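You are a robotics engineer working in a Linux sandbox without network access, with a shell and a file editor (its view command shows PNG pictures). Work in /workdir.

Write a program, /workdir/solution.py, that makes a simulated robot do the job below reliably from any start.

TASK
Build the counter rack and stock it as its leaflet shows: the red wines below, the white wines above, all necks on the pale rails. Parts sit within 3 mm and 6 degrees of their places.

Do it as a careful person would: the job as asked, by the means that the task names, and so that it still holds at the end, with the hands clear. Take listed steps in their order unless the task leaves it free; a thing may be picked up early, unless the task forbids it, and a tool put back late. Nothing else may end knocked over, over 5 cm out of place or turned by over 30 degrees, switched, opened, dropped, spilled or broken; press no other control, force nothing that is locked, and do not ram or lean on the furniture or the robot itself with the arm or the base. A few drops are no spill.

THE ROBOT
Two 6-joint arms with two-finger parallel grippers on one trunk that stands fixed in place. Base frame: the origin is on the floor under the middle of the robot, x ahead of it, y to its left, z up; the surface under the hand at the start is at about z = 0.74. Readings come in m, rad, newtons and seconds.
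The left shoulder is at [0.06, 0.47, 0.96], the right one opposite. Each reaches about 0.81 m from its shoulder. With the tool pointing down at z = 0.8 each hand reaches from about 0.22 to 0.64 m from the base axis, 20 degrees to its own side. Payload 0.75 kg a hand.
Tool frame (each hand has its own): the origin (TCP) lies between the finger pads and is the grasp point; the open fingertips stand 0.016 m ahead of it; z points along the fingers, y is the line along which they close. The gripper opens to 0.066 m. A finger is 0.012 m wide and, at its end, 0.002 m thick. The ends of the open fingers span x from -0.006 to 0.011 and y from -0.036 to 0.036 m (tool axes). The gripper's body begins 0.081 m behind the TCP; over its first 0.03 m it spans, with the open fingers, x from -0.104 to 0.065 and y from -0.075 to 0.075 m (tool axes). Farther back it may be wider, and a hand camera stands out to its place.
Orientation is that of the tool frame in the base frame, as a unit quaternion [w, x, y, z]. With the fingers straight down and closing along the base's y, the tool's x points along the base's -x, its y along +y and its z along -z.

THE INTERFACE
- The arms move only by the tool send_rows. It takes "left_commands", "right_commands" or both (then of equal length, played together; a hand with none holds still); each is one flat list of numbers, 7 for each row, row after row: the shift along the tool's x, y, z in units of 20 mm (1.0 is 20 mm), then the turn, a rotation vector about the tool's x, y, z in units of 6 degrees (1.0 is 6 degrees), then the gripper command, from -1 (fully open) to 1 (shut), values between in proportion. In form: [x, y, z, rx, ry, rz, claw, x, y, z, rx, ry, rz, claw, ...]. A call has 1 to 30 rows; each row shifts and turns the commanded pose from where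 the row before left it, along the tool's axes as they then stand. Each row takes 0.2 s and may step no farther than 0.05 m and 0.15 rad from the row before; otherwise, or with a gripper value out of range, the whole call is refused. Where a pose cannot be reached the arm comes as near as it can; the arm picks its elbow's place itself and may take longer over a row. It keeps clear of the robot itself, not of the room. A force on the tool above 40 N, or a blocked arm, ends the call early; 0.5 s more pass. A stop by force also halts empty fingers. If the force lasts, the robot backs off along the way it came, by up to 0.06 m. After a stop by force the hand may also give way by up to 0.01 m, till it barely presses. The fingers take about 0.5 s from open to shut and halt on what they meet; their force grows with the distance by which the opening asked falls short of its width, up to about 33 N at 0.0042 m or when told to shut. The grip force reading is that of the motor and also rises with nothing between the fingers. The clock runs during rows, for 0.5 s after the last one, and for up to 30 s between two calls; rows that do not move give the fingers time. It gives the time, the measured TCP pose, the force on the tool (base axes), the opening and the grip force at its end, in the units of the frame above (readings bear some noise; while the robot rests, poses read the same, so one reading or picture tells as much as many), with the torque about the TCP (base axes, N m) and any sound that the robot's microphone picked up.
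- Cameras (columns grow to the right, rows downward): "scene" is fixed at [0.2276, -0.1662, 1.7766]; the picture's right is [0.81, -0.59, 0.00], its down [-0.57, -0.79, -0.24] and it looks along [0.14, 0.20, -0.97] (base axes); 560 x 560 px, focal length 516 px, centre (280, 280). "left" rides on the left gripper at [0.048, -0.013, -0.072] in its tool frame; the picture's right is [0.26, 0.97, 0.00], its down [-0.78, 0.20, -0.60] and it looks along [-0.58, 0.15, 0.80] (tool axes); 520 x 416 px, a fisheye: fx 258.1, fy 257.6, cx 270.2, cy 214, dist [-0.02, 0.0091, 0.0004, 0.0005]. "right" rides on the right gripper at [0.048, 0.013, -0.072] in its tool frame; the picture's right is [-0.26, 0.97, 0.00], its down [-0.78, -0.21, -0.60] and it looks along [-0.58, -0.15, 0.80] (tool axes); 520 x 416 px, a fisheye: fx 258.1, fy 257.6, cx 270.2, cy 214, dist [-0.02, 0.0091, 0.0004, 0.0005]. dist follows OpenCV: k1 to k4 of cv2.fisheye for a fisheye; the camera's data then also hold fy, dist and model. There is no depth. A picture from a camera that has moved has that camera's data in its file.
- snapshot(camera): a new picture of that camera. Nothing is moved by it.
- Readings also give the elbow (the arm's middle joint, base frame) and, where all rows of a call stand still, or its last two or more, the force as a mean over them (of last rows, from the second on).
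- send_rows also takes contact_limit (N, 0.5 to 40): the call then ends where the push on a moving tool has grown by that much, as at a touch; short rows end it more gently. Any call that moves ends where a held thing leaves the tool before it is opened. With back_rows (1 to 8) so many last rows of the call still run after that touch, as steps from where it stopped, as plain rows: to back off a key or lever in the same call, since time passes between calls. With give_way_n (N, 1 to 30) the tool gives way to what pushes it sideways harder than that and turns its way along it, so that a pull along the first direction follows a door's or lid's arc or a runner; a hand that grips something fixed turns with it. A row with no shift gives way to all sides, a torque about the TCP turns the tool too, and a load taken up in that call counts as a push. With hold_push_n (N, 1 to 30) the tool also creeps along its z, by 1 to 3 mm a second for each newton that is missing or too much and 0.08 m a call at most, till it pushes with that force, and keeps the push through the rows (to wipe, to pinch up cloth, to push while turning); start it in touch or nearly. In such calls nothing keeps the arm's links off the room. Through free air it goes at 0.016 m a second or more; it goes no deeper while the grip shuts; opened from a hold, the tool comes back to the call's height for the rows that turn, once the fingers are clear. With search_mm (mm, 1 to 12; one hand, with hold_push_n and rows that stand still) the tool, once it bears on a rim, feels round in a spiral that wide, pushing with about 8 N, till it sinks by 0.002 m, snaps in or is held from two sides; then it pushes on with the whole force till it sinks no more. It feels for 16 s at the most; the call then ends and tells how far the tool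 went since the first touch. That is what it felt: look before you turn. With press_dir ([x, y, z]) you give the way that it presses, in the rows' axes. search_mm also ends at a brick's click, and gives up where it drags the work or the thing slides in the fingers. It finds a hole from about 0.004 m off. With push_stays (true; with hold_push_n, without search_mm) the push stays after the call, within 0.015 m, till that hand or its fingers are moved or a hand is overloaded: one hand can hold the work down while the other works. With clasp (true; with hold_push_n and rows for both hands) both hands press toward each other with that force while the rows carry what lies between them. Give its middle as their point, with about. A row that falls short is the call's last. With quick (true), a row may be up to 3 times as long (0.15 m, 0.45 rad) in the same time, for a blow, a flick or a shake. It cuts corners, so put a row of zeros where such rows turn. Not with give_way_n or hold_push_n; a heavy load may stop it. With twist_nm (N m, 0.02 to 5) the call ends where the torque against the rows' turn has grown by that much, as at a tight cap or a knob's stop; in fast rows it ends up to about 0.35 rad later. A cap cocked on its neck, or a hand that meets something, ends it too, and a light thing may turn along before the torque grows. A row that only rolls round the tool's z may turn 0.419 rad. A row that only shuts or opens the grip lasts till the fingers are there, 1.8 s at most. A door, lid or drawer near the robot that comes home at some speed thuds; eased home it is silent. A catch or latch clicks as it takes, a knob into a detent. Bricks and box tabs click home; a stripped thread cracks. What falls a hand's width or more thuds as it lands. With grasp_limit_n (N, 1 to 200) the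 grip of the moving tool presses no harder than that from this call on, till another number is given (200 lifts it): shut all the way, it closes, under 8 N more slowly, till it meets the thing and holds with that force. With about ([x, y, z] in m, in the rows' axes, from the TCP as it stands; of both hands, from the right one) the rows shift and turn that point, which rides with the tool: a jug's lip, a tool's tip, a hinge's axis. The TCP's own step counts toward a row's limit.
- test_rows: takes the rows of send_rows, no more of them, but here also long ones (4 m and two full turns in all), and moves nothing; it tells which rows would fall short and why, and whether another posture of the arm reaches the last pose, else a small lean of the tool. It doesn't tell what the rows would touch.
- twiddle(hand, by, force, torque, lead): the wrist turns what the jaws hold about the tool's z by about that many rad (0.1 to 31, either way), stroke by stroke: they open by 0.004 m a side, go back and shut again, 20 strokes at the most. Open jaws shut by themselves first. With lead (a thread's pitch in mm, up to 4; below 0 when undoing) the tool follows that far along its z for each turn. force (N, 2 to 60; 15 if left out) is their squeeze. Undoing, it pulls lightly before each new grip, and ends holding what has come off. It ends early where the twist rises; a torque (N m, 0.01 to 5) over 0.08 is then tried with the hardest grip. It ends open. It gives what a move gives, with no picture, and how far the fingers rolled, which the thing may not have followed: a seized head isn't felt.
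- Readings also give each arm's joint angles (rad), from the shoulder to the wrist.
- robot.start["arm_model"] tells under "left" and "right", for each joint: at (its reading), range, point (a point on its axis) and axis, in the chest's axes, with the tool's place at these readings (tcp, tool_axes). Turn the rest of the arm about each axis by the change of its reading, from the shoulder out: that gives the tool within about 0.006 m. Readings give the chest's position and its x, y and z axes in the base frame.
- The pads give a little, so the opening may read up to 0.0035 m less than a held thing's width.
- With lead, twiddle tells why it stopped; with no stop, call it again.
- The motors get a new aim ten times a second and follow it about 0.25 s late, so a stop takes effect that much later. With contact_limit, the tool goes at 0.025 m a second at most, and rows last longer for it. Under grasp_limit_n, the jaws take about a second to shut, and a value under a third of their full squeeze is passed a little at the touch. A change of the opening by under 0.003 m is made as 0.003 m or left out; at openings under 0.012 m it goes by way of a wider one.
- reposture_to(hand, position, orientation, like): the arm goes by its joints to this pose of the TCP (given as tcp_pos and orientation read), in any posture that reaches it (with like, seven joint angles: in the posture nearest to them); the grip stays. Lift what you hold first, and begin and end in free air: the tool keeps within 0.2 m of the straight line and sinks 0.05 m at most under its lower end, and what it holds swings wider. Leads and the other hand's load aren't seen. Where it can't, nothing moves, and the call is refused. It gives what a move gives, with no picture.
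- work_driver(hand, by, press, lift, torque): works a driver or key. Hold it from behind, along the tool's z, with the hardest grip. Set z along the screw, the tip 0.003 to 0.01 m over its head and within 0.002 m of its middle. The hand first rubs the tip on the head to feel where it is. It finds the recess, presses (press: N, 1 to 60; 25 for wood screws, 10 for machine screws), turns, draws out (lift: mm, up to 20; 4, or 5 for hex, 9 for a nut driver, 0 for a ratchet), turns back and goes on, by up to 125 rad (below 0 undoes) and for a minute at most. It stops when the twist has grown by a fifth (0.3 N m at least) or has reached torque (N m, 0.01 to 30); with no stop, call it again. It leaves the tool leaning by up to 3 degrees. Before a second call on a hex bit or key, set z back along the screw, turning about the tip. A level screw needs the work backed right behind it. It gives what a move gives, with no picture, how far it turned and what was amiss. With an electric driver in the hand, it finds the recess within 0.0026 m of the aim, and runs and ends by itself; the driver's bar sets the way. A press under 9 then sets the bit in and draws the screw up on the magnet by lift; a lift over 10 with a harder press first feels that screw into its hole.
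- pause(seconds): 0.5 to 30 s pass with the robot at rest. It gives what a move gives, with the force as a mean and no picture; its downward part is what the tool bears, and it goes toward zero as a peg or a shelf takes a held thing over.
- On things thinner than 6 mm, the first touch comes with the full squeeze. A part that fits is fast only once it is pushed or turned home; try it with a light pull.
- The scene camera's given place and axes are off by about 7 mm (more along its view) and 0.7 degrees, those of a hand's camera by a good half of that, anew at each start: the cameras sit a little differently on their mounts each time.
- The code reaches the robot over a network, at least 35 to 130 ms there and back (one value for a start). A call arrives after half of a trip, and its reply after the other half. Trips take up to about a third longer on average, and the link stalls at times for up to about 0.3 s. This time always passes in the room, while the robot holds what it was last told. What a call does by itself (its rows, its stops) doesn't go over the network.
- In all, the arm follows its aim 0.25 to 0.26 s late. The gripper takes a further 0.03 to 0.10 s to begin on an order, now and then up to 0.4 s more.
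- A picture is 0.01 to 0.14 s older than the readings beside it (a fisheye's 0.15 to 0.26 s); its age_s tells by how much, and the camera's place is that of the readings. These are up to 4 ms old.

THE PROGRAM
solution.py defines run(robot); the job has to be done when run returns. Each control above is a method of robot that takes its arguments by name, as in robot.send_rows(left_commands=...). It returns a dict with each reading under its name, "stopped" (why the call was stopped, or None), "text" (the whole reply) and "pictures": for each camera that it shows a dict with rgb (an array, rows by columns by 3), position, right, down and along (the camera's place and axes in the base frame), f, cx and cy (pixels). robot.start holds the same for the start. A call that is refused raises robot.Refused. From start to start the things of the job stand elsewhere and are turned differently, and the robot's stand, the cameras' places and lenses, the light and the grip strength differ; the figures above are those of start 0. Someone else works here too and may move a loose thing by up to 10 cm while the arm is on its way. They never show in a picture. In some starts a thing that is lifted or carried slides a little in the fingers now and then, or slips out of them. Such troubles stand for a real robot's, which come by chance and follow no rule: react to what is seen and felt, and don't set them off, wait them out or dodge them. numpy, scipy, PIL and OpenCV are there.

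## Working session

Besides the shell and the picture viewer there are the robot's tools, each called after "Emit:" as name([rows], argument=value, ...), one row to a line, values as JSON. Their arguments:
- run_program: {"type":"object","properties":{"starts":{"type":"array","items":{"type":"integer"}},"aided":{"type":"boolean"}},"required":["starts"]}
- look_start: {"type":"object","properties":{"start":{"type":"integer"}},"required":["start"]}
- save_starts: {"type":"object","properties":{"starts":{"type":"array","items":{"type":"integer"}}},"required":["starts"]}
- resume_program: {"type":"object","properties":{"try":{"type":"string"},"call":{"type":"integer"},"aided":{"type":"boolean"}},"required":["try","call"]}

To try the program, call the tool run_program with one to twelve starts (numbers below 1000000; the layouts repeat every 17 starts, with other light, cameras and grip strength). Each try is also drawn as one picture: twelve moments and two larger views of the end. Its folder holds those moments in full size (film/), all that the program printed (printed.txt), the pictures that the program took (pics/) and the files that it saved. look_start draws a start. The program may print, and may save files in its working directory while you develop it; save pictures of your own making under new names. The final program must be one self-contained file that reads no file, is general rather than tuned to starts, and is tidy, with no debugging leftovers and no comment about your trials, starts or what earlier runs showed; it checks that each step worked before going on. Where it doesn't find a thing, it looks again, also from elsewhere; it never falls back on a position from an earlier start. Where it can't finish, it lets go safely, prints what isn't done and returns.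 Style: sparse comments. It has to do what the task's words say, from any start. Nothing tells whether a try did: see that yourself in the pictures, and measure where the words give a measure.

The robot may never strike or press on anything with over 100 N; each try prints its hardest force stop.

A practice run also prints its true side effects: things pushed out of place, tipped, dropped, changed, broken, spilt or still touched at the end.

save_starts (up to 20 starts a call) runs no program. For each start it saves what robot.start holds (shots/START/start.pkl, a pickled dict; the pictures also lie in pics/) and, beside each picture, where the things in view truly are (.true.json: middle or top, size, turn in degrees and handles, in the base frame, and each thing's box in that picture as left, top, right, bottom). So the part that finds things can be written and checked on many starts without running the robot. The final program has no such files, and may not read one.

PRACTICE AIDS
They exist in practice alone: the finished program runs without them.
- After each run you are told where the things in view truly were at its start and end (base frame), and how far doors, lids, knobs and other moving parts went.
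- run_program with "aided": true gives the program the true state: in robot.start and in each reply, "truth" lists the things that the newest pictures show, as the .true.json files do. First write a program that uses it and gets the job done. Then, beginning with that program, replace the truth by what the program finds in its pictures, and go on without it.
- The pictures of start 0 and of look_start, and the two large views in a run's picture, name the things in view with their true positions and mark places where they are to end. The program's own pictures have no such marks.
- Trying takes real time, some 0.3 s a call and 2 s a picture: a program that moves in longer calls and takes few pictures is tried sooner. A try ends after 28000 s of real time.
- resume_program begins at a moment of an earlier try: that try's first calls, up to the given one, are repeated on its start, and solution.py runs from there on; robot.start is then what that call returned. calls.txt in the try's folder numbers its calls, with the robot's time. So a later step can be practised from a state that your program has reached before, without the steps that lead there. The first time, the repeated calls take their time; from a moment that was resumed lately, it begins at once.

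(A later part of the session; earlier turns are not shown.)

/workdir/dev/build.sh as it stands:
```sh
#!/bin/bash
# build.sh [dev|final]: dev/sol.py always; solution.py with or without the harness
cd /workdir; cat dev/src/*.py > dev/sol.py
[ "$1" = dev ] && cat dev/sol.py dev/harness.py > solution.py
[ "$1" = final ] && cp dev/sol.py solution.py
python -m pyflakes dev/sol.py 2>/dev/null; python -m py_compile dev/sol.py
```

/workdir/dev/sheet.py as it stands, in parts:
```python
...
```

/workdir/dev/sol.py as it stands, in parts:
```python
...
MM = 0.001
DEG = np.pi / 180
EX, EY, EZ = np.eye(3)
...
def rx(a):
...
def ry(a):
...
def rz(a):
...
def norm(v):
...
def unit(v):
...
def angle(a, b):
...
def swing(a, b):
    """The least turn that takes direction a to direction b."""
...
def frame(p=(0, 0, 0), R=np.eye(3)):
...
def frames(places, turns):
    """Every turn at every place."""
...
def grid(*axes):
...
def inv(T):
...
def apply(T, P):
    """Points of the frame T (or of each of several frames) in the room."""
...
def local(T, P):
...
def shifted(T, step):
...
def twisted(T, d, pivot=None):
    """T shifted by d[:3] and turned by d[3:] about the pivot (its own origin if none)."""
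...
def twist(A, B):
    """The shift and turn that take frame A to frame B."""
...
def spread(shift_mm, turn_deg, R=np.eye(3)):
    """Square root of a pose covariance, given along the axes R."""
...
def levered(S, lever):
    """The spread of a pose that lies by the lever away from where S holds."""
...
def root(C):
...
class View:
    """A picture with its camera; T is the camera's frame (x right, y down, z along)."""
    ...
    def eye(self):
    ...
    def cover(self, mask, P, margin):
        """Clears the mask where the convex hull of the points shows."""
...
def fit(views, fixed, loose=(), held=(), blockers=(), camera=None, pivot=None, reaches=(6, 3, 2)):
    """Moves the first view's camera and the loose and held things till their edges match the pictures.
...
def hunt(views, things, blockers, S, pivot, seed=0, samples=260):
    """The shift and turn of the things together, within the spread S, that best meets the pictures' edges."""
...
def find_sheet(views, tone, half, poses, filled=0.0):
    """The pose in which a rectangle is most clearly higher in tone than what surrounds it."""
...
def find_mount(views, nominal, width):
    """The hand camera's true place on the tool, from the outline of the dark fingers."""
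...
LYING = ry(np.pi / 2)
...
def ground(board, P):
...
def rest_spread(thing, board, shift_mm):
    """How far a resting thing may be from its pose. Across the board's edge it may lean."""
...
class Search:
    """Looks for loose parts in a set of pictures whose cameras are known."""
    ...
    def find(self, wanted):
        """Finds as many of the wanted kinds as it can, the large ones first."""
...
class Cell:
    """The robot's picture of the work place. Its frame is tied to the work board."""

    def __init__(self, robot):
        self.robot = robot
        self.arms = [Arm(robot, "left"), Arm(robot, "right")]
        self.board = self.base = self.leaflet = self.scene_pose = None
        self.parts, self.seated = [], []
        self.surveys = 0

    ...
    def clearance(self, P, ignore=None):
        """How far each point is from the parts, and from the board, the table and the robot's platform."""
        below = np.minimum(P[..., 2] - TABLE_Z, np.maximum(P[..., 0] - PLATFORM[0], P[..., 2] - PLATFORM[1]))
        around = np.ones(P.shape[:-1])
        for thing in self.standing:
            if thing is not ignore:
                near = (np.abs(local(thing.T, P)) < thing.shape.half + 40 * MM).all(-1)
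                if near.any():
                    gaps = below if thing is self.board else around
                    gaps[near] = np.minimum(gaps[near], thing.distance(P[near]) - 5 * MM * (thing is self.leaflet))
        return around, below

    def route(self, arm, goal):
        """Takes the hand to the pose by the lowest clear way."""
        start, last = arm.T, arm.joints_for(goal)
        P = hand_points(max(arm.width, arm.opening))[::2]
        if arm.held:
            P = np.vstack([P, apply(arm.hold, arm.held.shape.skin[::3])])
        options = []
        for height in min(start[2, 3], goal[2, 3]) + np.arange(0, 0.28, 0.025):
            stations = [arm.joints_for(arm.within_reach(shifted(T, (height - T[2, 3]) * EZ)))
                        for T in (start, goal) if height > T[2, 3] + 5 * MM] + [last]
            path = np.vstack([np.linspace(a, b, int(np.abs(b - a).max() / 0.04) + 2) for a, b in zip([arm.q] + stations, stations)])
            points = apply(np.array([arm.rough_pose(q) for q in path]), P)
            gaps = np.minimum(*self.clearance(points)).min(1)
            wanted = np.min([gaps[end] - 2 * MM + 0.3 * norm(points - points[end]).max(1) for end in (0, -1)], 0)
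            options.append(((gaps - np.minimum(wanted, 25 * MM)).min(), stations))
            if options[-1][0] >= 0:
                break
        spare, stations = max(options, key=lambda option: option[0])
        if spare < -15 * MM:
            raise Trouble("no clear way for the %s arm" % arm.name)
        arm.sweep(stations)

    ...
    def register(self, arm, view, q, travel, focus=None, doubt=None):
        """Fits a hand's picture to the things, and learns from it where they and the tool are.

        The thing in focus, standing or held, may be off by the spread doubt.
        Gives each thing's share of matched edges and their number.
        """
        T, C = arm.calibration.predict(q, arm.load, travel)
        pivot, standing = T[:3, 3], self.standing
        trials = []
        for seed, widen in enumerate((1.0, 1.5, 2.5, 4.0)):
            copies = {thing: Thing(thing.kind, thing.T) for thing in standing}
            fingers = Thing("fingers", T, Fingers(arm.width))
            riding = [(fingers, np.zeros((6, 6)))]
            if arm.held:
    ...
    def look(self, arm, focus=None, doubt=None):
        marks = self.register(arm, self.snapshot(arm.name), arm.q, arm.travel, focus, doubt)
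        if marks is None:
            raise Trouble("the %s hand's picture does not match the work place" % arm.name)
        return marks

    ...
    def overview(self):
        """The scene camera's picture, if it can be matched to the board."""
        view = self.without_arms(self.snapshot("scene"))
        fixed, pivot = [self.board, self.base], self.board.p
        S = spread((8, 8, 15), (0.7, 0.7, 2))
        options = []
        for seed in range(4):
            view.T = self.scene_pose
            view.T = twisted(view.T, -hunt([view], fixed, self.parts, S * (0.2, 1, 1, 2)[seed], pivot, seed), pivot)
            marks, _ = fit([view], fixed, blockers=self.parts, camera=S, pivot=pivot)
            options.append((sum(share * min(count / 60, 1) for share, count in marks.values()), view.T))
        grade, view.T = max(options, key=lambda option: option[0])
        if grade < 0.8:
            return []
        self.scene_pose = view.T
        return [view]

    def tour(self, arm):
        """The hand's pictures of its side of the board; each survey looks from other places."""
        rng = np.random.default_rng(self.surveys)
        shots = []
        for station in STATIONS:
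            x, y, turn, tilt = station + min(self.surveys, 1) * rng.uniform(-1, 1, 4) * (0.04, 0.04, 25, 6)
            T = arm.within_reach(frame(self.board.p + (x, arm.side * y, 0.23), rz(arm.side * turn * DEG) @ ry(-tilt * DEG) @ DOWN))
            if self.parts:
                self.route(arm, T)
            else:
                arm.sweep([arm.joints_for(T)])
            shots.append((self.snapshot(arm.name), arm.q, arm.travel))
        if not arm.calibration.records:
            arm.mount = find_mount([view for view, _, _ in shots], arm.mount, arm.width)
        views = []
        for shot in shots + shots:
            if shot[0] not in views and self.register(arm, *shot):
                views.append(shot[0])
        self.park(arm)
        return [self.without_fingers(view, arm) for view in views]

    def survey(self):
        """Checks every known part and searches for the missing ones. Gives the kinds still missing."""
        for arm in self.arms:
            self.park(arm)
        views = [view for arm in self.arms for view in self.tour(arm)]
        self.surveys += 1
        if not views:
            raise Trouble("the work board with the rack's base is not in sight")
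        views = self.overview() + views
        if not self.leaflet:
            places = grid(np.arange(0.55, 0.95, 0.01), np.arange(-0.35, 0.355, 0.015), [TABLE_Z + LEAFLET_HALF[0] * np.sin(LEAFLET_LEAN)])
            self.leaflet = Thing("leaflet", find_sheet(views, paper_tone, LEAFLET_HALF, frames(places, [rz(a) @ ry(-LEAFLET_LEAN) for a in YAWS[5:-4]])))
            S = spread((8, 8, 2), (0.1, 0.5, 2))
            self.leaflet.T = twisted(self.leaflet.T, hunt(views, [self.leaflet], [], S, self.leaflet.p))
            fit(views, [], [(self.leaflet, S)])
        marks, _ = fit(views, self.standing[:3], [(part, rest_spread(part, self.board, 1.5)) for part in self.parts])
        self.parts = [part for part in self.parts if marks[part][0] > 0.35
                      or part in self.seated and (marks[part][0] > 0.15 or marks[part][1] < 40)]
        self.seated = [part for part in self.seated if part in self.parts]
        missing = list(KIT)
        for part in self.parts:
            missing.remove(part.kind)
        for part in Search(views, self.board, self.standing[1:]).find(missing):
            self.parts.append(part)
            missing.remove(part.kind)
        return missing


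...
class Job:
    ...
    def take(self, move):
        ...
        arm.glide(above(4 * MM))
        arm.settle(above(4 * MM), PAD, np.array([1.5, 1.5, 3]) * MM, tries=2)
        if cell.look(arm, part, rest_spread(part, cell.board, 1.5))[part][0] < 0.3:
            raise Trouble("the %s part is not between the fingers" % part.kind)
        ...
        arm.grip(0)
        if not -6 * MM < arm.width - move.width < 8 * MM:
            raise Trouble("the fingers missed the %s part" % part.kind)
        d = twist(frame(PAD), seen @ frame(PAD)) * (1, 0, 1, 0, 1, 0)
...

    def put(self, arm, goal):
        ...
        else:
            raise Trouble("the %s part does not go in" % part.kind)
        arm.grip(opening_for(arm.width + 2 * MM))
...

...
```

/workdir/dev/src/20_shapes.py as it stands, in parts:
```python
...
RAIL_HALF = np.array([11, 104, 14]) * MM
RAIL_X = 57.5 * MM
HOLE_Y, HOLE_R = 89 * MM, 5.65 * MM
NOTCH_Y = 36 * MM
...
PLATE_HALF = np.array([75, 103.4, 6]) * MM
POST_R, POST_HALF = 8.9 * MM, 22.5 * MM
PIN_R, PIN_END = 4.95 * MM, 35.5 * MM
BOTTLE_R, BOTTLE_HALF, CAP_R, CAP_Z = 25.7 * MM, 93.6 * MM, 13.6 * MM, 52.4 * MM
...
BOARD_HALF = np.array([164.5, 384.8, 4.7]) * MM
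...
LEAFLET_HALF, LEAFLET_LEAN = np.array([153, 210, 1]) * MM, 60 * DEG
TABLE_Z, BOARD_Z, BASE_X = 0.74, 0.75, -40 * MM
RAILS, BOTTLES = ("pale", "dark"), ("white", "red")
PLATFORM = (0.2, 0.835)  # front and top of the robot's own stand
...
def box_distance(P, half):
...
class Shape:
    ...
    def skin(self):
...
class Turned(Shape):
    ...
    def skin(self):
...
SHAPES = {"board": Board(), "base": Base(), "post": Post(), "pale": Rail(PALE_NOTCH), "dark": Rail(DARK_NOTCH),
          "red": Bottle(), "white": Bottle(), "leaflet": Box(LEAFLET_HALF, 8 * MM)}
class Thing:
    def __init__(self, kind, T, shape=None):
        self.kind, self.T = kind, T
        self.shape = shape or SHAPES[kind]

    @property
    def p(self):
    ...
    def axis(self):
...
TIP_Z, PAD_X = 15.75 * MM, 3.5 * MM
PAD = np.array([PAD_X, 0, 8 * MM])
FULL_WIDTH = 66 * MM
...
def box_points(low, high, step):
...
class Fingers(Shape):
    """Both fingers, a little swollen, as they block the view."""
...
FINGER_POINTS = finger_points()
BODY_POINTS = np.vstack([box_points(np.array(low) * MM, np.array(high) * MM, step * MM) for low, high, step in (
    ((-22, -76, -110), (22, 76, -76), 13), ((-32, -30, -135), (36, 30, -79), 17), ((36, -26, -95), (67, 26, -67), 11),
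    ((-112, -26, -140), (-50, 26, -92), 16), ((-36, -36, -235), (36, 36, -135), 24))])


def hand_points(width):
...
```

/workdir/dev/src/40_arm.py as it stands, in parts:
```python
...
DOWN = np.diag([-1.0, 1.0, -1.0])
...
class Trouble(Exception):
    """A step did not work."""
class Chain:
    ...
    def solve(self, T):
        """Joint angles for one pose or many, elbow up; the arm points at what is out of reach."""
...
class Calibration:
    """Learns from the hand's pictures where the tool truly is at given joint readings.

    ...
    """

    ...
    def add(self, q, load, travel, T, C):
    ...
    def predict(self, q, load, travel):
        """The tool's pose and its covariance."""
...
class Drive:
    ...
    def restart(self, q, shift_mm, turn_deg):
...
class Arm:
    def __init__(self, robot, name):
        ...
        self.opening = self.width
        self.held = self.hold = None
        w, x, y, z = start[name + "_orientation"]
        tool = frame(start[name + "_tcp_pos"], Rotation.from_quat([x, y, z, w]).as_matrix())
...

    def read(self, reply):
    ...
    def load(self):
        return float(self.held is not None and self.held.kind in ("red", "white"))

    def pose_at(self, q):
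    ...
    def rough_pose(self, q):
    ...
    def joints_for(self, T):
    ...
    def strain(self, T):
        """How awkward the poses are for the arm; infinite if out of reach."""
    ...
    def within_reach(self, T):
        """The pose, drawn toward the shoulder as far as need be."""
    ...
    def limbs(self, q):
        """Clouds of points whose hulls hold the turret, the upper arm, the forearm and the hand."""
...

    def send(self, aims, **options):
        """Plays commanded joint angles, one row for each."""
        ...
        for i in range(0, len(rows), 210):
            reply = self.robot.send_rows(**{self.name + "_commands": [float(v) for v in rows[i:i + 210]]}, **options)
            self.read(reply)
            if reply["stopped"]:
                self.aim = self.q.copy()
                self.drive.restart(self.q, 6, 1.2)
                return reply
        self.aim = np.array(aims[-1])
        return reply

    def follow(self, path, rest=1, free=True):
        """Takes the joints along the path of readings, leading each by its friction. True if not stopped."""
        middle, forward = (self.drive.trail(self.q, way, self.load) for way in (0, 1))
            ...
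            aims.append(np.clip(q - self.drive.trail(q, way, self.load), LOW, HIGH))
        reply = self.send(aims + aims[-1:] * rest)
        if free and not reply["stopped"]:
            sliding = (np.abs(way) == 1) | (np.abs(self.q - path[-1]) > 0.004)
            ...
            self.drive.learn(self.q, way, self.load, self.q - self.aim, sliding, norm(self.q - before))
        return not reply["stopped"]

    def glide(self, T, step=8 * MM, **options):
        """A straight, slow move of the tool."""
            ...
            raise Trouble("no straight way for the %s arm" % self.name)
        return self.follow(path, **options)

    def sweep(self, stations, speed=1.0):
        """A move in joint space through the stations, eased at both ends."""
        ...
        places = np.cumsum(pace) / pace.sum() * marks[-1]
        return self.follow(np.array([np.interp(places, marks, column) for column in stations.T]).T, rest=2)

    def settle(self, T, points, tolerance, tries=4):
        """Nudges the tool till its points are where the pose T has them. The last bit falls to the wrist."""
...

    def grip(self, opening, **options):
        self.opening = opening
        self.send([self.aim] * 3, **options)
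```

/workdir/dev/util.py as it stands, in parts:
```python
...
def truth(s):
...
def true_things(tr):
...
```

```bash
cd /workdir && grep -v "follow" runs/011_start0/trace.txt | cut -c1-220 | sed -n 1,110p
```

```text
  23.6 look 0 c5 l 0.2s d[-8.8 9.1 -1.8][-1.7 1.7 5.0] board 0.61 base 0.64/504
  23.6 look 1 c7 l 0.1s d[0.1 0.9 3.2][-0.3 0.4 -0.1] board 0.67 base 0.54/266
  23.6 look 2 c9 l 0.1s d[-1.6 0.8 2.4][-0.3 -0.2 -0.0] board 0.76 base 0.00/0
  23.6 look 3 c11 l 0.1s d[0.2 -0.6 0.1][-0.1 -0.1 0.1] board 0.76 base 0.69/137
  40.5 look 4 c14 r 0.2s d[-11.4 12.3 3.8][3.7 3.2 5.0] board 0.77 base 0.74/525
  40.5 look 5 c16 r 0.1s d[-1.5 -5.5 -1.1][-0.5 -0.4 0.1] board 0.67 base 0.62/326
  40.5 look 6 c18 r 0.1s d[-1.8 -1.5 -1.6][0.1 -0.0 0.1] board 0.72 base 0.70/24
  40.5 look 7 c20 r 0.1s d[-0.2 -0.1 -1.3][0.2 -0.1 0.0] board 0.73 base 0.83/149
  45.3 SURVEY missing [] [('red', '[0.359 0.255 0.776]'), ('white', '[0.359 -0.235 0.776]'), ('white', '[0.359 -0.323 0.776]'), ('red', '[0.359 0.343 0.776]'), ('pale', '[0.558 -0.136 0.764]'), ('dark', '[0.527 0.135 0.7
  45.3 TAKE red left cost 1.3 [0.359 0.343 0.776] -> [0.361 -0.026 0.795] grip [-4 -1 -21] tool z [0.14 -0.12 -0.98] x [-0.99 -0.02 -0.14]
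  58.2 look 8 c24 l 0.2s d[-0.2 -0.5 2.0][0.2 -0.0 0.2] board 0.79 base 0.67/29 focus 0.64/108 moved[-2.6 -0.4 -1.3] err[-1.3 -0.1 -0.3] tilt 90
  59.5 look 9 c26 l 0.1s d[-0.6 -0.1 -0.2][0.1 0.0 -0.0] board 0.76 base 0.66/21 focus 0.64/107 moved[-0.5 -0.0 -0.1] err[-1.7 -0.1 -0.4] tilt 90
  62.8   settled 0.5
  62.8 look 10 c29 l 0.5s d[1.1 0.7 -0.2][-0.3 0.3 0.2] board 0.77 base 0.00/0 focus 0.49/105 moved[0.7 0.8 2.5] err[-1.0 0.7 2.1] tilt 90
  64.3   settled 0.8
  65.6 grip 0.0 -> 50.5
  67.6 look 11 c33 l 0.2s d[0.0 -0.7 -1.1][-0.0 -0.1 -0.5] board 0.73 base 0.70/14 held 0.56/106 slid[-1.2 -0.3 -0.3][-0.2 -0.2 -0.3] err[-0.4 -0.2 1.3] tilt 90
  67.6 PUT
  72.4 look 12 c35 l 0.2s d[-0.8 0.3 0.5][0.0 -0.1 0.2] board 0.73 base 0.64/144 held 0.57/107 slid[0.5 0.1 0.1][0.0 -0.3 0.3] err[-1.2 -0.8 1.2] tilt 90
  77.8   settled 0.9
  77.8 look 13 c41 l 0.2s d[-0.9 0.2 -0.5][-0.0 0.1 -0.2] board 0.70 base 0.66/102 held 0.53/107 slid[-0.1 0.0 -0.1][0.4 -0.2 -0.4] err[-0.9 -0.6 1.3] tilt 89
  77.8   settled 1.4
  79.8 look 14 c43 l 0.5s d[0.6 -0.1 0.1][0.0 -0.1 0.1] board 0.75 base 0.63/83 held 0.48/107 slid[-0.0 0.0 0.2][0.1 -0.3 -0.1] err[-1.4 -0.5 0.9] tilt 90
  81.7 grip 64.0 -> 63.5
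  84.1 look 15 c46 l 0.2s d[0.1 1.1 -1.6][0.1 0.1 -0.0] board 0.76 base 0.68/321 focus 0.72/112 moved[1.3 -0.6 2.0] err[-1.2 -0.1 0.8] tilt 90
  84.1 PUT off 2.2 mm 0.0 deg
  84.1 TAKE red left cost 1.4 [0.357 0.255 0.777] -> [0.360 0.046 0.795] grip [-4 -0 -22] tool z [0.02 -0.12 -0.99] x [-1.00 0.00 -0.02]
  88.4 look 16 c48 l 0.2s d[-0.5 0.3 -0.4][0.2 -0.0 0.3] board 0.79 base 0.71/127 focus 0.64/127 moved[0.1 -0.0 -1.3] err[-0.9 -0.0 0.7] tilt 90
  89.6 look 17 c50 l 0.1s d[-0.1 0.2 -0.5][0.0 0.1 -0.0] board 0.79 base 0.70/115 focus 0.65/120 moved[-0.4 0.0 -0.4] err[-1.3 0.0 0.3] tilt 90
  92.9   settled 0.6
  92.9 look 18 c53 l 0.1s d[0.2 -0.3 -0.1][-0.0 -0.1 -0.0] board 0.68 base 0.64/21 focus 0.54/109 moved[-0.4 0.1 0.6] err[-1.7 0.1 0.9] tilt 90
  95.9   settled 0.8
  97.3 grip 0.0 -> 50.8
  99.5 look 19 c59 l 0.1s d[-0.2 0.3 -0.2][0.0 0.1 0.1] board 0.76 base 0.70/78 held 0.57/105 slid[0.8 -0.2 -0.8][-0.2 0.1 0.1] err[-1.6 0.6 2.0] tilt 90
  99.5 PUT
 103.0 look 20 c61 l 0.6s d[-0.5 -0.1 -0.3][-0.1 -0.0 -0.1] board 0.76 base 0.64/105 held 0.47/107 slid[-0.5 -0.1 0.0][-0.3 -0.3 -0.2] err[-0.9 0.3 2.0] tilt 89
 109.8   settled 0.7
 109.8 look 21 c68 l 0.4s d[0.1 -0.1 -0.1][0.0 -0.0 0.0] board 0.68 base 0.63/94 held 0.50/105 slid[0.4 -0.2 -0.1][-0.1 0.7 -0.3] err[-0.9 -0.4 1.7] tilt 89
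 109.8   settled 1.0
 112.1 look 22 c70 l 0.5s d[0.3 0.1 -0.1][0.0 0.0 -0.0] board 0.70 base 0.65/75 held 0.46/105 slid[0.4 0.1 0.2][0.1 0.0 0.0] err[-1.3 0.5 0.9] tilt 90
 113.8 grip 64.0 -> 63.8
 116.0 look 23 c73 l 0.2s d[-0.3 -0.2 0.2][-0.1 -0.0 0.0] board 0.78 base 0.63/285 focus 0.55/119 moved[-0.7 -0.0 0.9] err[-1.7 0.1 -0.2] tilt 90
 116.0 PUT off 1.4 mm 0.5 deg
 116.0 TAKE red right cost 2.6 [0.362 -0.025 0.797] -> [0.360 -0.026 0.795] grip [-4 0 -22] tool z [0.00 0.12 -0.99] x [-1.00 0.01 -0.00]
 127.8 look 24 c76 r 0.2s d[-0.4 -1.2 -1.1][0.0 -0.1 0.1] board 0.82 base 0.72/358 focus 0.75/145 moved[0.5 -1.4 -0.7] err[-0.2 -0.2 0.9] tilt 90
 129.0 look 25 c78 r 0.2s d[0.5 -0.2 -0.5][-0.2 -0.0 -0.1] board 0.80 base 0.71/353 focus 0.75/142 moved[-0.0 0.1 -0.2] err[-0.2 -0.2 0.7] tilt 90
 132.4   settled 0.6
 132.4 look 26 c81 r 0.2s d[-0.3 -0.1 -0.2][-0.1 0.1 0.1] board 0.76 base 0.70/173 focus 0.61/125 moved[0.1 0.1 0.1] err[-0.0 -0.3 0.8] tilt 90
 134.6   settled 0.8
 135.9 grip 0.0 -> 51.0
 137.9 look 27 c86 r 0.2s d[0.3 -0.2 0.2][-0.0 -0.1 0.0] board 0.80 base 0.69/211 held 0.58/125 slid[-0.1 0.4 -0.9][0.5 0.7 0.6] err[0.5 -0.4 1.6] tilt 90
 137.9 PUT
 139.7 look 28 c88 r 0.2s d[-0.3 0.6 -0.3][-0.1 0.1 -0.0] board 0.82 base 0.71/223 held 0.58/125 slid[-0.0 -0.0 0.0][-0.2 0.1 0.0] err[0.4 0.3 2.3] tilt 90
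 141.3   settled 0.7
 141.3 look 29 c90 r 0.2s d[0.0 -0.6 -0.5][-0.2 0.1 -0.1] board 0.81 base 0.73/188 held 0.54/125 slid[0.4 -0.2 0.7][0.0 -1.2 -0.5] err[-0.2 -0.4 1.7] tilt 91
 141.3   settled 1.4
 143.5 look 30 c92 r 0.2s d[-0.5 0.8 0.4][0.1 -0.2 0.1] board 0.73 base 0.74/126 held 0.54/125 slid[0.1 -0.0 0.2][-0.0 -0.1 -0.1] err[-0.3 -0.7 0.9] tilt 90
 145.0 grip 64.0 -> 64.0
 147.2 look 31 c95 r 0.2s d[0.5 0.8 0.0][0.2 -0.1 -0.0] board 0.79 base 0.72/305 focus 0.76/135 moved[3.0 0.0 1.6] err[-0.7 -0.0 0.5] tilt 90
 147.2 PUT off 3.5 mm 0.7 deg
 147.2 TAKE red right cost 2.0 [0.363 -0.026 0.796] -> [0.360 -0.026 0.794] grip [-4 0 -22] tool z [0.01 0.12 -0.99] x [-1.00 -0.00 -0.01]
 149.2 look 32 c97 r 0.2s d[0.1 -0.6 0.3][-0.1 0.1 -0.0] board 0.81 base 0.71/343 focus 0.77/142 moved[0.1 -0.1 -0.2] err[-0.5 -0.0 0.4] tilt 90
 151.6   settled 0.9
 151.6 look 33 c99 r 0.2s d[-0.1 0.8 0.2][0.1 -0.1 0.0] board 0.76 base 0.74/152 focus 0.60/126 moved[0.2 -0.0 0.5] err[-0.3 -0.2 0.8] tilt 90
 153.7   settled 0.9
 155.1 grip 0.0 -> 50.8
 157.1 look 34 c104 r 0.2s d[0.3 -0.5 -0.4][-0.0 0.0 -0.1] board 0.81 base 0.71/224 held 0.62/125 slid[-0.4 0.3 -0.3][0.5 1.2 0.6] err[0.4 0.0 1.0] tilt 90
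 157.1 PUT
 158.8 look 35 c106 r 0.2s d[0.4 0.3 0.9][0.0 -0.1 -0.0] board 0.82 base 0.71/220 held 0.58/125 slid[-0.0 -0.1 0.1][-0.1 0.1 0.1] err[-0.1 0.1 1.9] tilt 90
 164.2   settled 0.7
 164.2 look 36 c112 r 0.2s d[0.1 -0.2 -0.3][-0.1 0.0 -0.0] board 0.81 base 0.73/183 held 0.55/125 slid[0.4 0.1 0.3][0.3 -1.4 -0.6] err[-0.2 0.3 1.6] tilt 91
 164.2   settled 1.6
 169.3   settled 1.3
 169.3 look 37 c118 r 0.2s d[-0.1 0.1 -0.0][-0.0 0.1 -0.0] board 0.81 base 0.74/186 held 0.54/125 slid[0.3 -0.2 0.4][0.0 -0.3 -0.1] err[-0.6 -0.6 1.0] tilt 91
 169.3   settled 1.9
 174.2   settled 2.0
 174.2 look 38 c124 r 0.2s d[0.1 0.3 0.0][-0.0 -0.1 0.1] board 0.79 base 0.73/185 held 0.54/125 slid[-0.2 0.1 -0.3][0.3 0.2 0.1] err[-0.3 -0.1 1.2] tilt 91
 174.2   settled 1.5
 179.2   settled 1.1
 179.2 look 39 c130 r 0.2s d[-0.1 -0.3 -0.1][-0.1 0.0 -0.0] board 0.82 base 0.72/184 held 0.55/125 slid[-0.1 -0.0 0.0][0.1 -0.1 0.0] err[0.3 -0.2 1.4] tilt 91
 179.2   settled 1.0
 181.4 look 40 c132 r 0.2s d[-0.1 0.3 -0.1][0.1 -0.1 0.0] board 0.77 base 0.72/160 held 0.54/125 slid[0.3 -0.3 0.7][0.1 -0.2 -0.2] err[0.1 -0.8 1.1] tilt 90
 183.0 grip 64.0 -> 63.8
 185.2 look 41 c135 r 0.2s d[-0.0 -0.2 -0.0][-0.1 -0.0 -0.1] board 0.82 base 0.72/364 focus 0.76/142 moved[-0.7 -0.0 1.6] err[-0.3 0.2 0.4] tilt 90
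 185.2 PUT off 1.8 mm 0.2 deg
 185.2 TAKE post right cost 1.0 [0.523 -0.003 0.785] -> [0.305 0.099 0.812] grip [-1 0 14] tool z [0.10 0.52 -0.85] x [-0.14 -0.83 -0.53]
 191.3 look 42 c137 r 0.2s d[0.4 -0.1 0.3][0.3 -0.2 -0.0] board 0.82 base 0.57/29 focus 0.75/94 moved[-0.5 0.0 0.3] err[0.2 0.2 0.9] tilt 0
 192.5 look 43 c139 r 0.2s d[-0.8 0.0 -1.3][0.0 0.1 0.0] board 0.82 base 0.65/29 focus 0.76/95 moved[-0.1 -0.1 0.1] err[0.1 0.2 0.9] tilt 0
 194.8   settled 0.6
 194.8 look 44 c141 r 0.2s d[0.1 0.7 -0.3][-0.1 -0.3 -0.1] board 0.84 base 0.53/7 focus 0.74/99 moved[-0.0 0.4 0.1] err[-0.0 0.6 1.1] tilt 0
 196.0   settled 0.6
 197.4 grip 0.0 -> 17.0
 199.3 look 45 c145 r 0.2s d[-0.8 0.5 0.2][0.1 0.1 0.3] board 0.81 base 0.25/3 held 0.73/88 slid[0.0 0.1 -0.2][0.4 -0.3 0.2] err[-0.5 0.6 0.6] tilt 1
 199.3 PUT
 203.1 look 46 c147 r 0.2s d[-0.3 0.0 -0.7][0.0 -0.2 -0.1] board 0.81 base 0.71/179 held 0.81/89 slid[0.1 -0.0 -0.1][0.0 -0.2 -0.2] err[-0.0 -0.1 0.0] tilt 1
 208.6   settled 1.0
 208.6 look 47 c153 r 0.2s d[0.1 0.2 0.9][0.1 0.0 -0.1] board 0.80 base 0.70/160 held 0.76/89 slid[-0.1 -0.0 0.2][-0.0 0.3 0.1] err[-0.0 0.7 0.6] tilt 0
 208.6   settled 1.6
 209.7   settled 0.6
 209.7 look 48 c155 r 0.1s d[0.2 -0.1 0.0][0.0 0.0 -0.1] board 0.81 base 0.68/160 held 0.77/88 slid[-0.0 -0.0 0.0][0.1 -0.0 0.2] err[0.6 0.0 0.3] tilt 0
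 209.7   settled 0.9
 211.9 look 49 c157 r 0.2s d[0.2 0.1 0.4][0.0 -0.1 0.1] board 0.79 base 0.67/135 held 0.77/84 slid[0.1 0.0 -0.3][-0.1 -0.4 -0.1] err[0.3 -0.6 0.4] tilt 0
 213.4 grip 33.0 -> 33.0
 215.6 look 50 c160 r 0.2s d[-0.3 -0.4 -0.5][0.1 0.0 -0.0] board 0.80 base 0.67/157 focus 0.85/92 moved[-0.2 -0.3 0.0] err[0.3 0.1 0.5] tilt 0
 215.6 PUT off 0.5 mm 0.0 deg
 215.6 TAKE post left cost 0.4 [0.575 0.123 0.776] -> [0.305 -0.079 0.812] grip [-0 0 14] tool z [0.38 -0.13 -0.92] x [-0.86 0.32 -0.40]
 229.7 look 51 c164 l 0.1s d[0.2 0.9 -0.1][0.1 -0.1 0.1] board 0.74 base 0.00/0 focus 0.64/92 moved[0.1 0.8 -0.4] err[0.3 1.2 0.7] tilt 0
 230.9 look 52 c166 l 0.1s d[-0.3 -0.4 -0.3][-0.1 0.1 -0.1] board 0.75 base 0.00/0 focus 0.67/93 moved[-0.2 0.1 0.2] err[0.1 1.4 0.8] tilt 0
 233.2   settled 0.7
 233.2 look 53 c168 l 0.1s d[0.7 -0.2 0.9][-0.0 -0.3 0.1] board 0.78 base 0.00/0 focus 0.72/101 moved[0.2 0.0 0.1] err[0.3 1.4 0.9] tilt 0
```

View /workdir/start0/pics/000_scene.png

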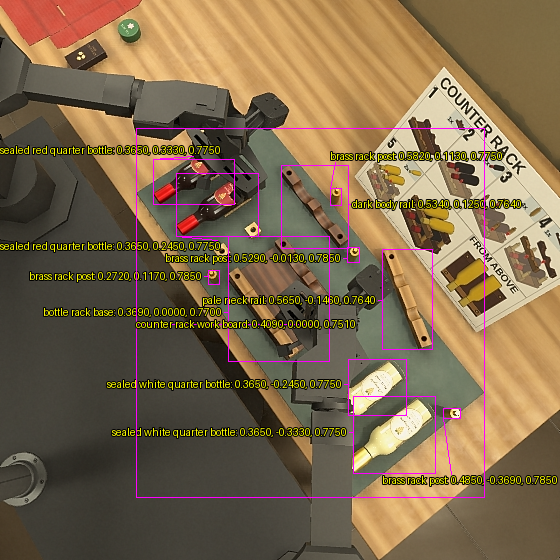

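```bash
cd /workdir && ls runs/011_start0 runs/011_start0/film | head -40; tail -5 runs/011_start0/calls.txt | cut -c1-200; cat > dev/t26.py <<'E'
from util import *
for s in range(17):
    tr=truth(s)
    print(s,' '.join(f"{t['name'].split()[0][:2] if 'post' not in t['name'] else 'p'}({t['centre'][0]*1000:.0f},{t['centre'][1]*1000:.0f}{',y%d'%t['yaw'] if 'rail' in t['name'] or t['tilt'] else ''}{',T%d'%t['tilt'] if t['tilt'] else ''})" for t in tr if 'quarter' not in t['name'] and 'board' not in t['name']))
print([t['name'] for t in truth(0)])
E
cd dev; python t26.py
```

```text
runs/011_start0:
calls.txt
film
film.png
log.pkl
moves.pkl
pics
printed.txt
solution.py
trace.txt

runs/011_start0/film:
00_0s.png
01_21s.png
02_45s.png
03_78s.png
04_103s.png
05_135s.png
06_169s.png
07_216s.png
08_272s.png
09_361s.png
10_447s.png
11_535s.png
401 531.0 s send_rows
402 531.0 s snapshot
403 533.2 s send_rows
404 533.2 s snapshot
405 535.2 s send_rows
0 p(272,117) p(485,-369) p(582,113) p(529,-13) pa(565,-146,y-108) da(534,125,y-90) bo(369,0)
1 p(494,45) p(525,-128) p(391,293) p(386,-287) pa(658,-201,y-96,T90) da(560,118,y-96) bo(419,-100)
2 p(265,-104) p(360,-295) p(569,-88) p(501,-481) pa(562,-327,y95) da(534,-25,y-90) bo(369,-150) co(770,-50)
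3 p(598,184) p(586,-413) p(361,-187) p(351,-44) pa(634,-225,y-90) da(634,25,y-90) bo(469,-100)
4 p(287,14) p(471,95) p(401,132) p(514,-217) pa(568,-260,y93) da(601,149,y108) bo(419,-50)
5 p(386,321,y173,T90) p(499,-61) p(476,47) p(433,-265) pa(560,-198,y-112) da(532,188,y75) bo(369,-100)
6 p(537,329) p(286,-2) p(370,-140) p(637,-166) pa(584,-125,y-90) da(640,28,y95,T18) bo(419,0)
7 p(270,-70) p(500,-279) p(266,-169) p(490,-26) pa(582,-354,y-65,T10) da(581,-42,y100,T18) bo(369,-150)
8 p(598,26,y-62,T97) p(428,-399) p(533,-74) p(485,-142) pa(543,-228,y86) da(550,139,y95) bo(369,0) co(738,58)
9 p(438,137) p(470,-122) p(279,82) p(498,-396) pa(534,-175,y-90) da(555,62,y-70) bo(369,-50)
10 p(380,143) p(548,-83) p(564,234) p(308,-65) pa(609,-216,y-55) da(593,101,y-84) bo(419,-50)
11 p(359,-165) p(549,17) p(431,131) p(361,-421,y-10,T90) pa(543,-183,y-120) da(546,228,y73) bo(369,0) co(739,59)
12 p(493,134) p(421,-176) p(573,140) p(260,26) pa(534,-125,y-90) da(534,125,y-90) bo(369,0)
13 p(542,-22) p(535,-171) p(307,-105) p(499,-162) pa(584,-125,y-90) da(584,125,y-90) bo(419,0) co(766,-71)
14 p(577,234) p(622,-146) p(303,-82) p(537,-329) pa(584,-175,y-90) da(617,118,y124) bo(419,-50)
15 p(499,105) p(324,-225) p(303,88) p(302,12) pa(595,-82,y48) da(602,167,y-104) bo(419,-50)
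16 p(308,52) p(404,91) p(406,371,y-180,T90) p(544,-201) pa(540,-64,y-88) da(596,131,y82) bo(419,-50)
['brass rack post', 'brass rack post', 'brass rack post', 'brass rack post', 'pale neck rail', 'dark body rail', 'sealed red quarter bottle', 'sealed red quarter bottle', 'sealed white quarter bottle', 'sealed white quarter bottle', 'bottle rack base', 'counter rack work board']
```

```bash
cd /workdir && cp -r dev/src dev/src_ctx3 && python - <<'E'
import re
def sub(path, a, b, n=1):
    s=open(path).read()
    assert s.count(a)>=1, (path,a)
    open(path,'w').write(s.replace(a,b) if n==0 else s.replace(a,b,n))
p='dev/src/20_shapes.py'
sub(p,'''        self.shape = shape or SHAPES[kind]
''','''        self.shape = shape or SHAPES[kind]
        self.seat = None
''')
sub(p,'''BODY_POINTS = np.vstack([box_points(np.array(low) * MM, np.array(high) * MM, step * MM) for low, high, step in (
    ((-22, -76, -110), (22, 76, -76), 13), ((-32, -30, -135), (36, 30, -79), 17), ((36, -26, -95), (67, 26, -67), 11),
    ((-112, -26, -140), (-50, 26, -92), 16), ((-36, -36, -235), (36, 36, -135), 24))])
''','''BODY = np.array([((-22, -76, -110), (22, 76, -76)), ((-32, -30, -135), (36, 30, -79)), ((36, -26, -95), (67, 26, -67)),
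                 ((-112, -26, -140), (-50, 26, -92)), ((-36, -36, -235), (36, 36, -135))]) * MM
BODY_POINTS = np.vstack([box_points(*box, step * MM) for box, step in zip(BODY, (13, 17, 11, 16, 24))])


class Hand(Fingers):
    """A whole hand, as it stands in the way of the other one."""

    def __init__(self, width):
        super().__init__(width)
        self.half = np.abs(BODY).max((0, 1))

    def distance(self, P):
        return np.min([super().distance(P)] + [box_distance(P - (low + high) / 2, (high - low) / 2) for low, high in BODY], 0)
''')
p='dev/src/40_arm.py'
sub(p,'''        self.held = self.hold = None
''','''        self.held = self.hold = self.grasp = None
''')
sub(p,'''        return float(self.held is not None and self.held.kind in ("red", "white"))
''','''        return float(self.held is not None and self.held.kind in BOTTLES)

    @property
    def emptied(self):
        return self.held is not None and self.width < 0.4 * self.grasp
''')
sub(p,'''            if reply["stopped"]:
                self.aim = self.q.copy()
                self.drive.restart(self.q, 6, 1.2)
                return reply
        self.aim = np.array(aims[-1])
        return reply
''','''            if reply["stopped"]:
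                self.aim = self.q.copy()
                self.drive.restart(self.q, 6, 1.2)
                raise Trouble("the %s arm was stopped: %s" % (self.name, reply["stopped"]))
        self.aim = np.array(aims[-1])
        if self.emptied:
            raise Trouble("the %s part has slipped out" % self.held.kind)
''')
sub(p,'''leading each by its friction. True if not stopped."""''','''leading each by its friction."""''')
sub(p,'''        reply = self.send(aims + aims[-1:] * rest)
        if free and not reply["stopped"]:''','''        self.send(aims + aims[-1:] * rest)
        if free:''')
sub(p,'''        return not reply["stopped"]
''','')
sub(p,'        return self.follow(path, **options)','        self.follow(path, **options)')
sub(p,'        return self.follow(np.array([np.interp','        self.follow(np.array([np.interp')
sub(p,'''    def grip(self, opening, **options):
        self.opening = opening
        self.send([self.aim] * 3, **options)
''','''    def grip(self, opening):
        self.opening = opening
        self.send([self.aim] * 3)
''')
sub(p,'def send(self, aims, **options):','def send(self, aims):')
sub(p,'rows[i:i + 210]]}, **options)','rows[i:i + 210]]})')
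E
cat > dev/src/50_cell.py <<'E'


# ---------------------------------------------------------------- what stands where

KIT = ["red", "red", "white", "white", "pale", "dark"] + ["post"] * 4
# Where a hand looks from: x and y (to its own side) from the board's middle, its turn and its tilt.
STATIONS = ((-0.1, 0.1, -40, -5), (0.06, 0.12, -30, 20), (0.08, 0.32, 0, 15), (-0.05, 0.33, -15, -10))
YAWS = np.arange(-45, 45, 3) * DEG


def clearance(P, things):
    """How far each point is from the parts, and from the board, the table and the robot's platform."""
    below = np.minimum(P[..., 2] - TABLE_Z, np.maximum(P[..., 0] - PLATFORM[0], P[..., 2] - PLATFORM[1]))
    around = np.ones(P.shape[:-1])
    for thing in things:
        near = (np.abs(local(thing.T, P)) < thing.shape.half + 40 * MM).all(-1)
        if near.any():
            gaps = below if thing.kind == "board" else around
            gaps[near] = np.minimum(gaps[near], thing.distance(P[near]) - 5 * MM * (thing.kind in ("leaflet", "hand")))
    return around, below


def levelled(thing):
    """Its turn as it would rest on a flat top."""
    R = thing.T[:3, :3]
    if isinstance(thing.shape, Turned) and abs(R[2, 2]) < 0.7:
        return rz(np.arctan2(R[1, 2], R[0, 2])) @ LYING
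    k = np.abs(R[2]).argmax()
    return swing(R[:, k] * np.sign(R[2, k]), EZ) @ R


class Cell:
    """The robot's picture of the work place. Its frame is tied to the work board."""

    def __init__(self, robot):
        self.robot = robot
        self.arms = [Arm(robot, "left"), Arm(robot, "right")]
        self.board = self.base = self.leaflet = self.scene_pose = None
        self.parts, self.shunned = [], []
        self.surveys = 0

    def things(self, but=None):
        return [thing for thing in [self.board, self.base, self.leaflet] + self.parts if thing and thing is not but]

    def other(self, arm):
        return self.arms[arm is self.arms[0]]

    def other_hand(self, arm):
        other = self.other(arm)
        return Thing("hand", other.rough_pose(other.q), Hand(other.width))

    def snapshot(self, camera):
        return View(self.robot.snapshot(camera=camera)["pictures"][camera])

    def without_arms(self, view):
        for arm in self.arms:
            for P in arm.limbs(arm.q):
                view.cover(view.usable, P, 4)
        return view

    @staticmethod
    def without_fingers(view, arm):
        for side in (1, -1):
            view.cover(view.usable, apply(view.T @ inv(arm.mount), (FINGER_POINTS + arm.width / 2 * EY) * (1, side, 1)), 3)
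        return view

    def park(self, arm):
        turn = rz(0.8 * arm.side)
        q = arm.chain.solve(frame(arm.chain.shoulder + turn @ (0.27, 0, 0.08), turn @ DOWN))
        if np.abs(arm.q - q).max() > 0.1:
            if self.parts:
                self.route(arm, arm.pose_at(q))
            else:
                arm.sweep([q])

    def route(self, arm, goal):
        """Takes the hand to the pose by the lowest clear way."""
        start, last = arm.T, arm.joints_for(goal)
        things = self.things(arm.held) + [self.other_hand(arm)]
        P = hand_points(max(arm.width, arm.opening))[::2]
        if arm.held:
            P = np.vstack([P, apply(arm.hold, arm.held.shape.skin[::3])])
        options = []
        for height in min(start[2, 3], goal[2, 3]) + np.arange(0, 0.28, 0.025):
            stations = [arm.joints_for(arm.within_reach(shifted(T, (height - T[2, 3]) * EZ)))
                        for T in (start, goal) if height > T[2, 3] + 5 * MM] + [last]
            path = np.vstack([np.linspace(a, b, int(np.abs(b - a).max() / 0.04) + 2) for a, b in zip([arm.q] + stations, stations)])
            points = apply(np.array([arm.rough_pose(q) for q in path]), P)
            gaps = np.minimum(*clearance(points, things)).min(1)
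            wanted = np.min([gaps[end] - 2 * MM + 0.3 * norm(points - points[end]).max(1) for end in (0, -1)], 0)
            options.append(((gaps - np.minimum(wanted, 25 * MM)).min(), stations))
            if options[-1][0] >= 0:
                break
        spare, stations = max(options, key=lambda option: option[0])
        if spare < -15 * MM:
            raise Trouble("no clear way for the %s arm" % arm.name)
        arm.sweep(stations)

    def slack_of(self, thing):
        if thing is self.base:
            return spread((0.5, 0.5, 0.1), (0.02, 0.02, 0.2))
        if thing is self.leaflet:
            return spread((2, 2, 1), (0.1, 0.4, 0.5))
        return spread((0.5, 0.5, 0.2), 0.2) if thing.seat else rest_spread(thing, self.board, 1.2)

    def tidy(self, thing):
        """Corrects a measured pose by what bears the thing: its seat or a flat top."""
        if thing.seat:
            T = self.base.T @ thing.seat.pose
            thing.T = shifted(T, local(T, thing.p)[2] * T[:3, 2] * (thing.kind in BOTTLES))
        elif thing is not self.leaflet:
            T = frame(thing.p, levelled(thing))
            P = apply(T, thing.shape.skin)
            floor = ground(self.board, P[P[:, 2] < P[:, 2].min() + 3 * MM])
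            T = shifted(T, (floor.max() - P[:, 2].min()) * EZ)
            change = norm(T[:3, 3] - thing.p) + thing.shape.half.max() * angle(thing.axis, Thing(thing.kind, T).axis)
            if np.ptp(floor) == 0 and change < 3.5 * MM and (thing.kind not in RAILS or norm(twist(T, thing.T)[3:]) < 6 * DEG):
                thing.T = T

    def register(self, arm, view, q, travel, focus=None, doubt=None):
        """Fits a hand's picture to the things, and learns from it where they and the tool are.

        The thing in focus, standing or held, may be off by the spread doubt.
        Gives each thing's share of matched edges and their number.
        """
        T, C = arm.calibration.predict(q, arm.load, travel)
        pivot, standing, screens = T[:3, 3], self.things(arm.held), [self.other_hand(arm)]
        trials = []
        for seed, widen in enumerate((1.0, 1.5, 2.5, 4.0)):
            copies = {thing: Thing(thing.kind, thing.T) for thing in standing}
            fingers = Thing("fingers", T, Fingers(arm.width))
            riding = [(fingers, np.zeros((6, 6)))]
            if arm.held:
                held = Thing(arm.held.kind, T @ arm.hold)
                S = doubt if focus is arm.held else spread((0.6, 0.2, 0.6), (0.4, 0.8, 0.4), T[:3, :3])
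                riding.append((held, levered(S * widen ** 1.7, held.p - apply(T, PAD))))
            riders = [thing for thing, _ in riding]
            view.T, S = T @ arm.mount, 1.4 * widen * root(C)
            for scale in (1, 0.3) if norm(S[:3]).max() > 8 * MM else (1,):
                back = -hunt([view], list(copies.values()), riders + screens, scale * S, pivot, seed)
                for thing in riders + [view]:
                    thing.T = twisted(thing.T, back, pivot)
            loose = [(copies[thing], doubt * widen if thing is focus else self.slack_of(thing)) for thing in standing[1:]]
            for thing, S_thing in [pair for pair in loose if pair[0] is copies.get(focus)] + riding[1:]:
                others = [other for other in riders + screens + list(copies.values()) if other is not thing]
                thing.T = twisted(thing.T, hunt([view], [thing], others, S_thing, thing.p, seed))
            marks, covariances = fit([view], [copies[self.board]], loose, riding, screens, S, pivot, reaches=(5, 3, 2))
            if arm.held:
                copies[arm.held] = held
            marks = {thing: marks[copy] for thing, copy in copies.items()}
            shares, counts = np.array([marks[thing] for thing in standing]).T
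            grades = [shares @ counts / (counts.sum() + 10)] + [marks[thing][0] for thing in {focus, arm.held} if thing]
            trials.append((sum(grades) - 0.04 * seed, marks, copies, view.T, covariances[0]))
            if min(grades) > 0.46:
                break
        _, marks, copies, view.T, C = max(trials, key=lambda trial: trial[0])
        shares, counts = np.array([marks[thing] for thing in standing]).T
        if shares @ counts < 0.22 * (counts.sum() + 30):
            return None
        tool = view.T @ inv(arm.mount)
        arm.calibration.add(q, arm.load, travel, tool, C)
        for thing, copy in copies.items():
            if marks[thing][0] > 0.3:
                thing.T = copy.T
                if thing is arm.held:
                    arm.hold = inv(tool) @ copy.T
        for thing in standing[1:]:
            self.tidy(thing)
        return marks

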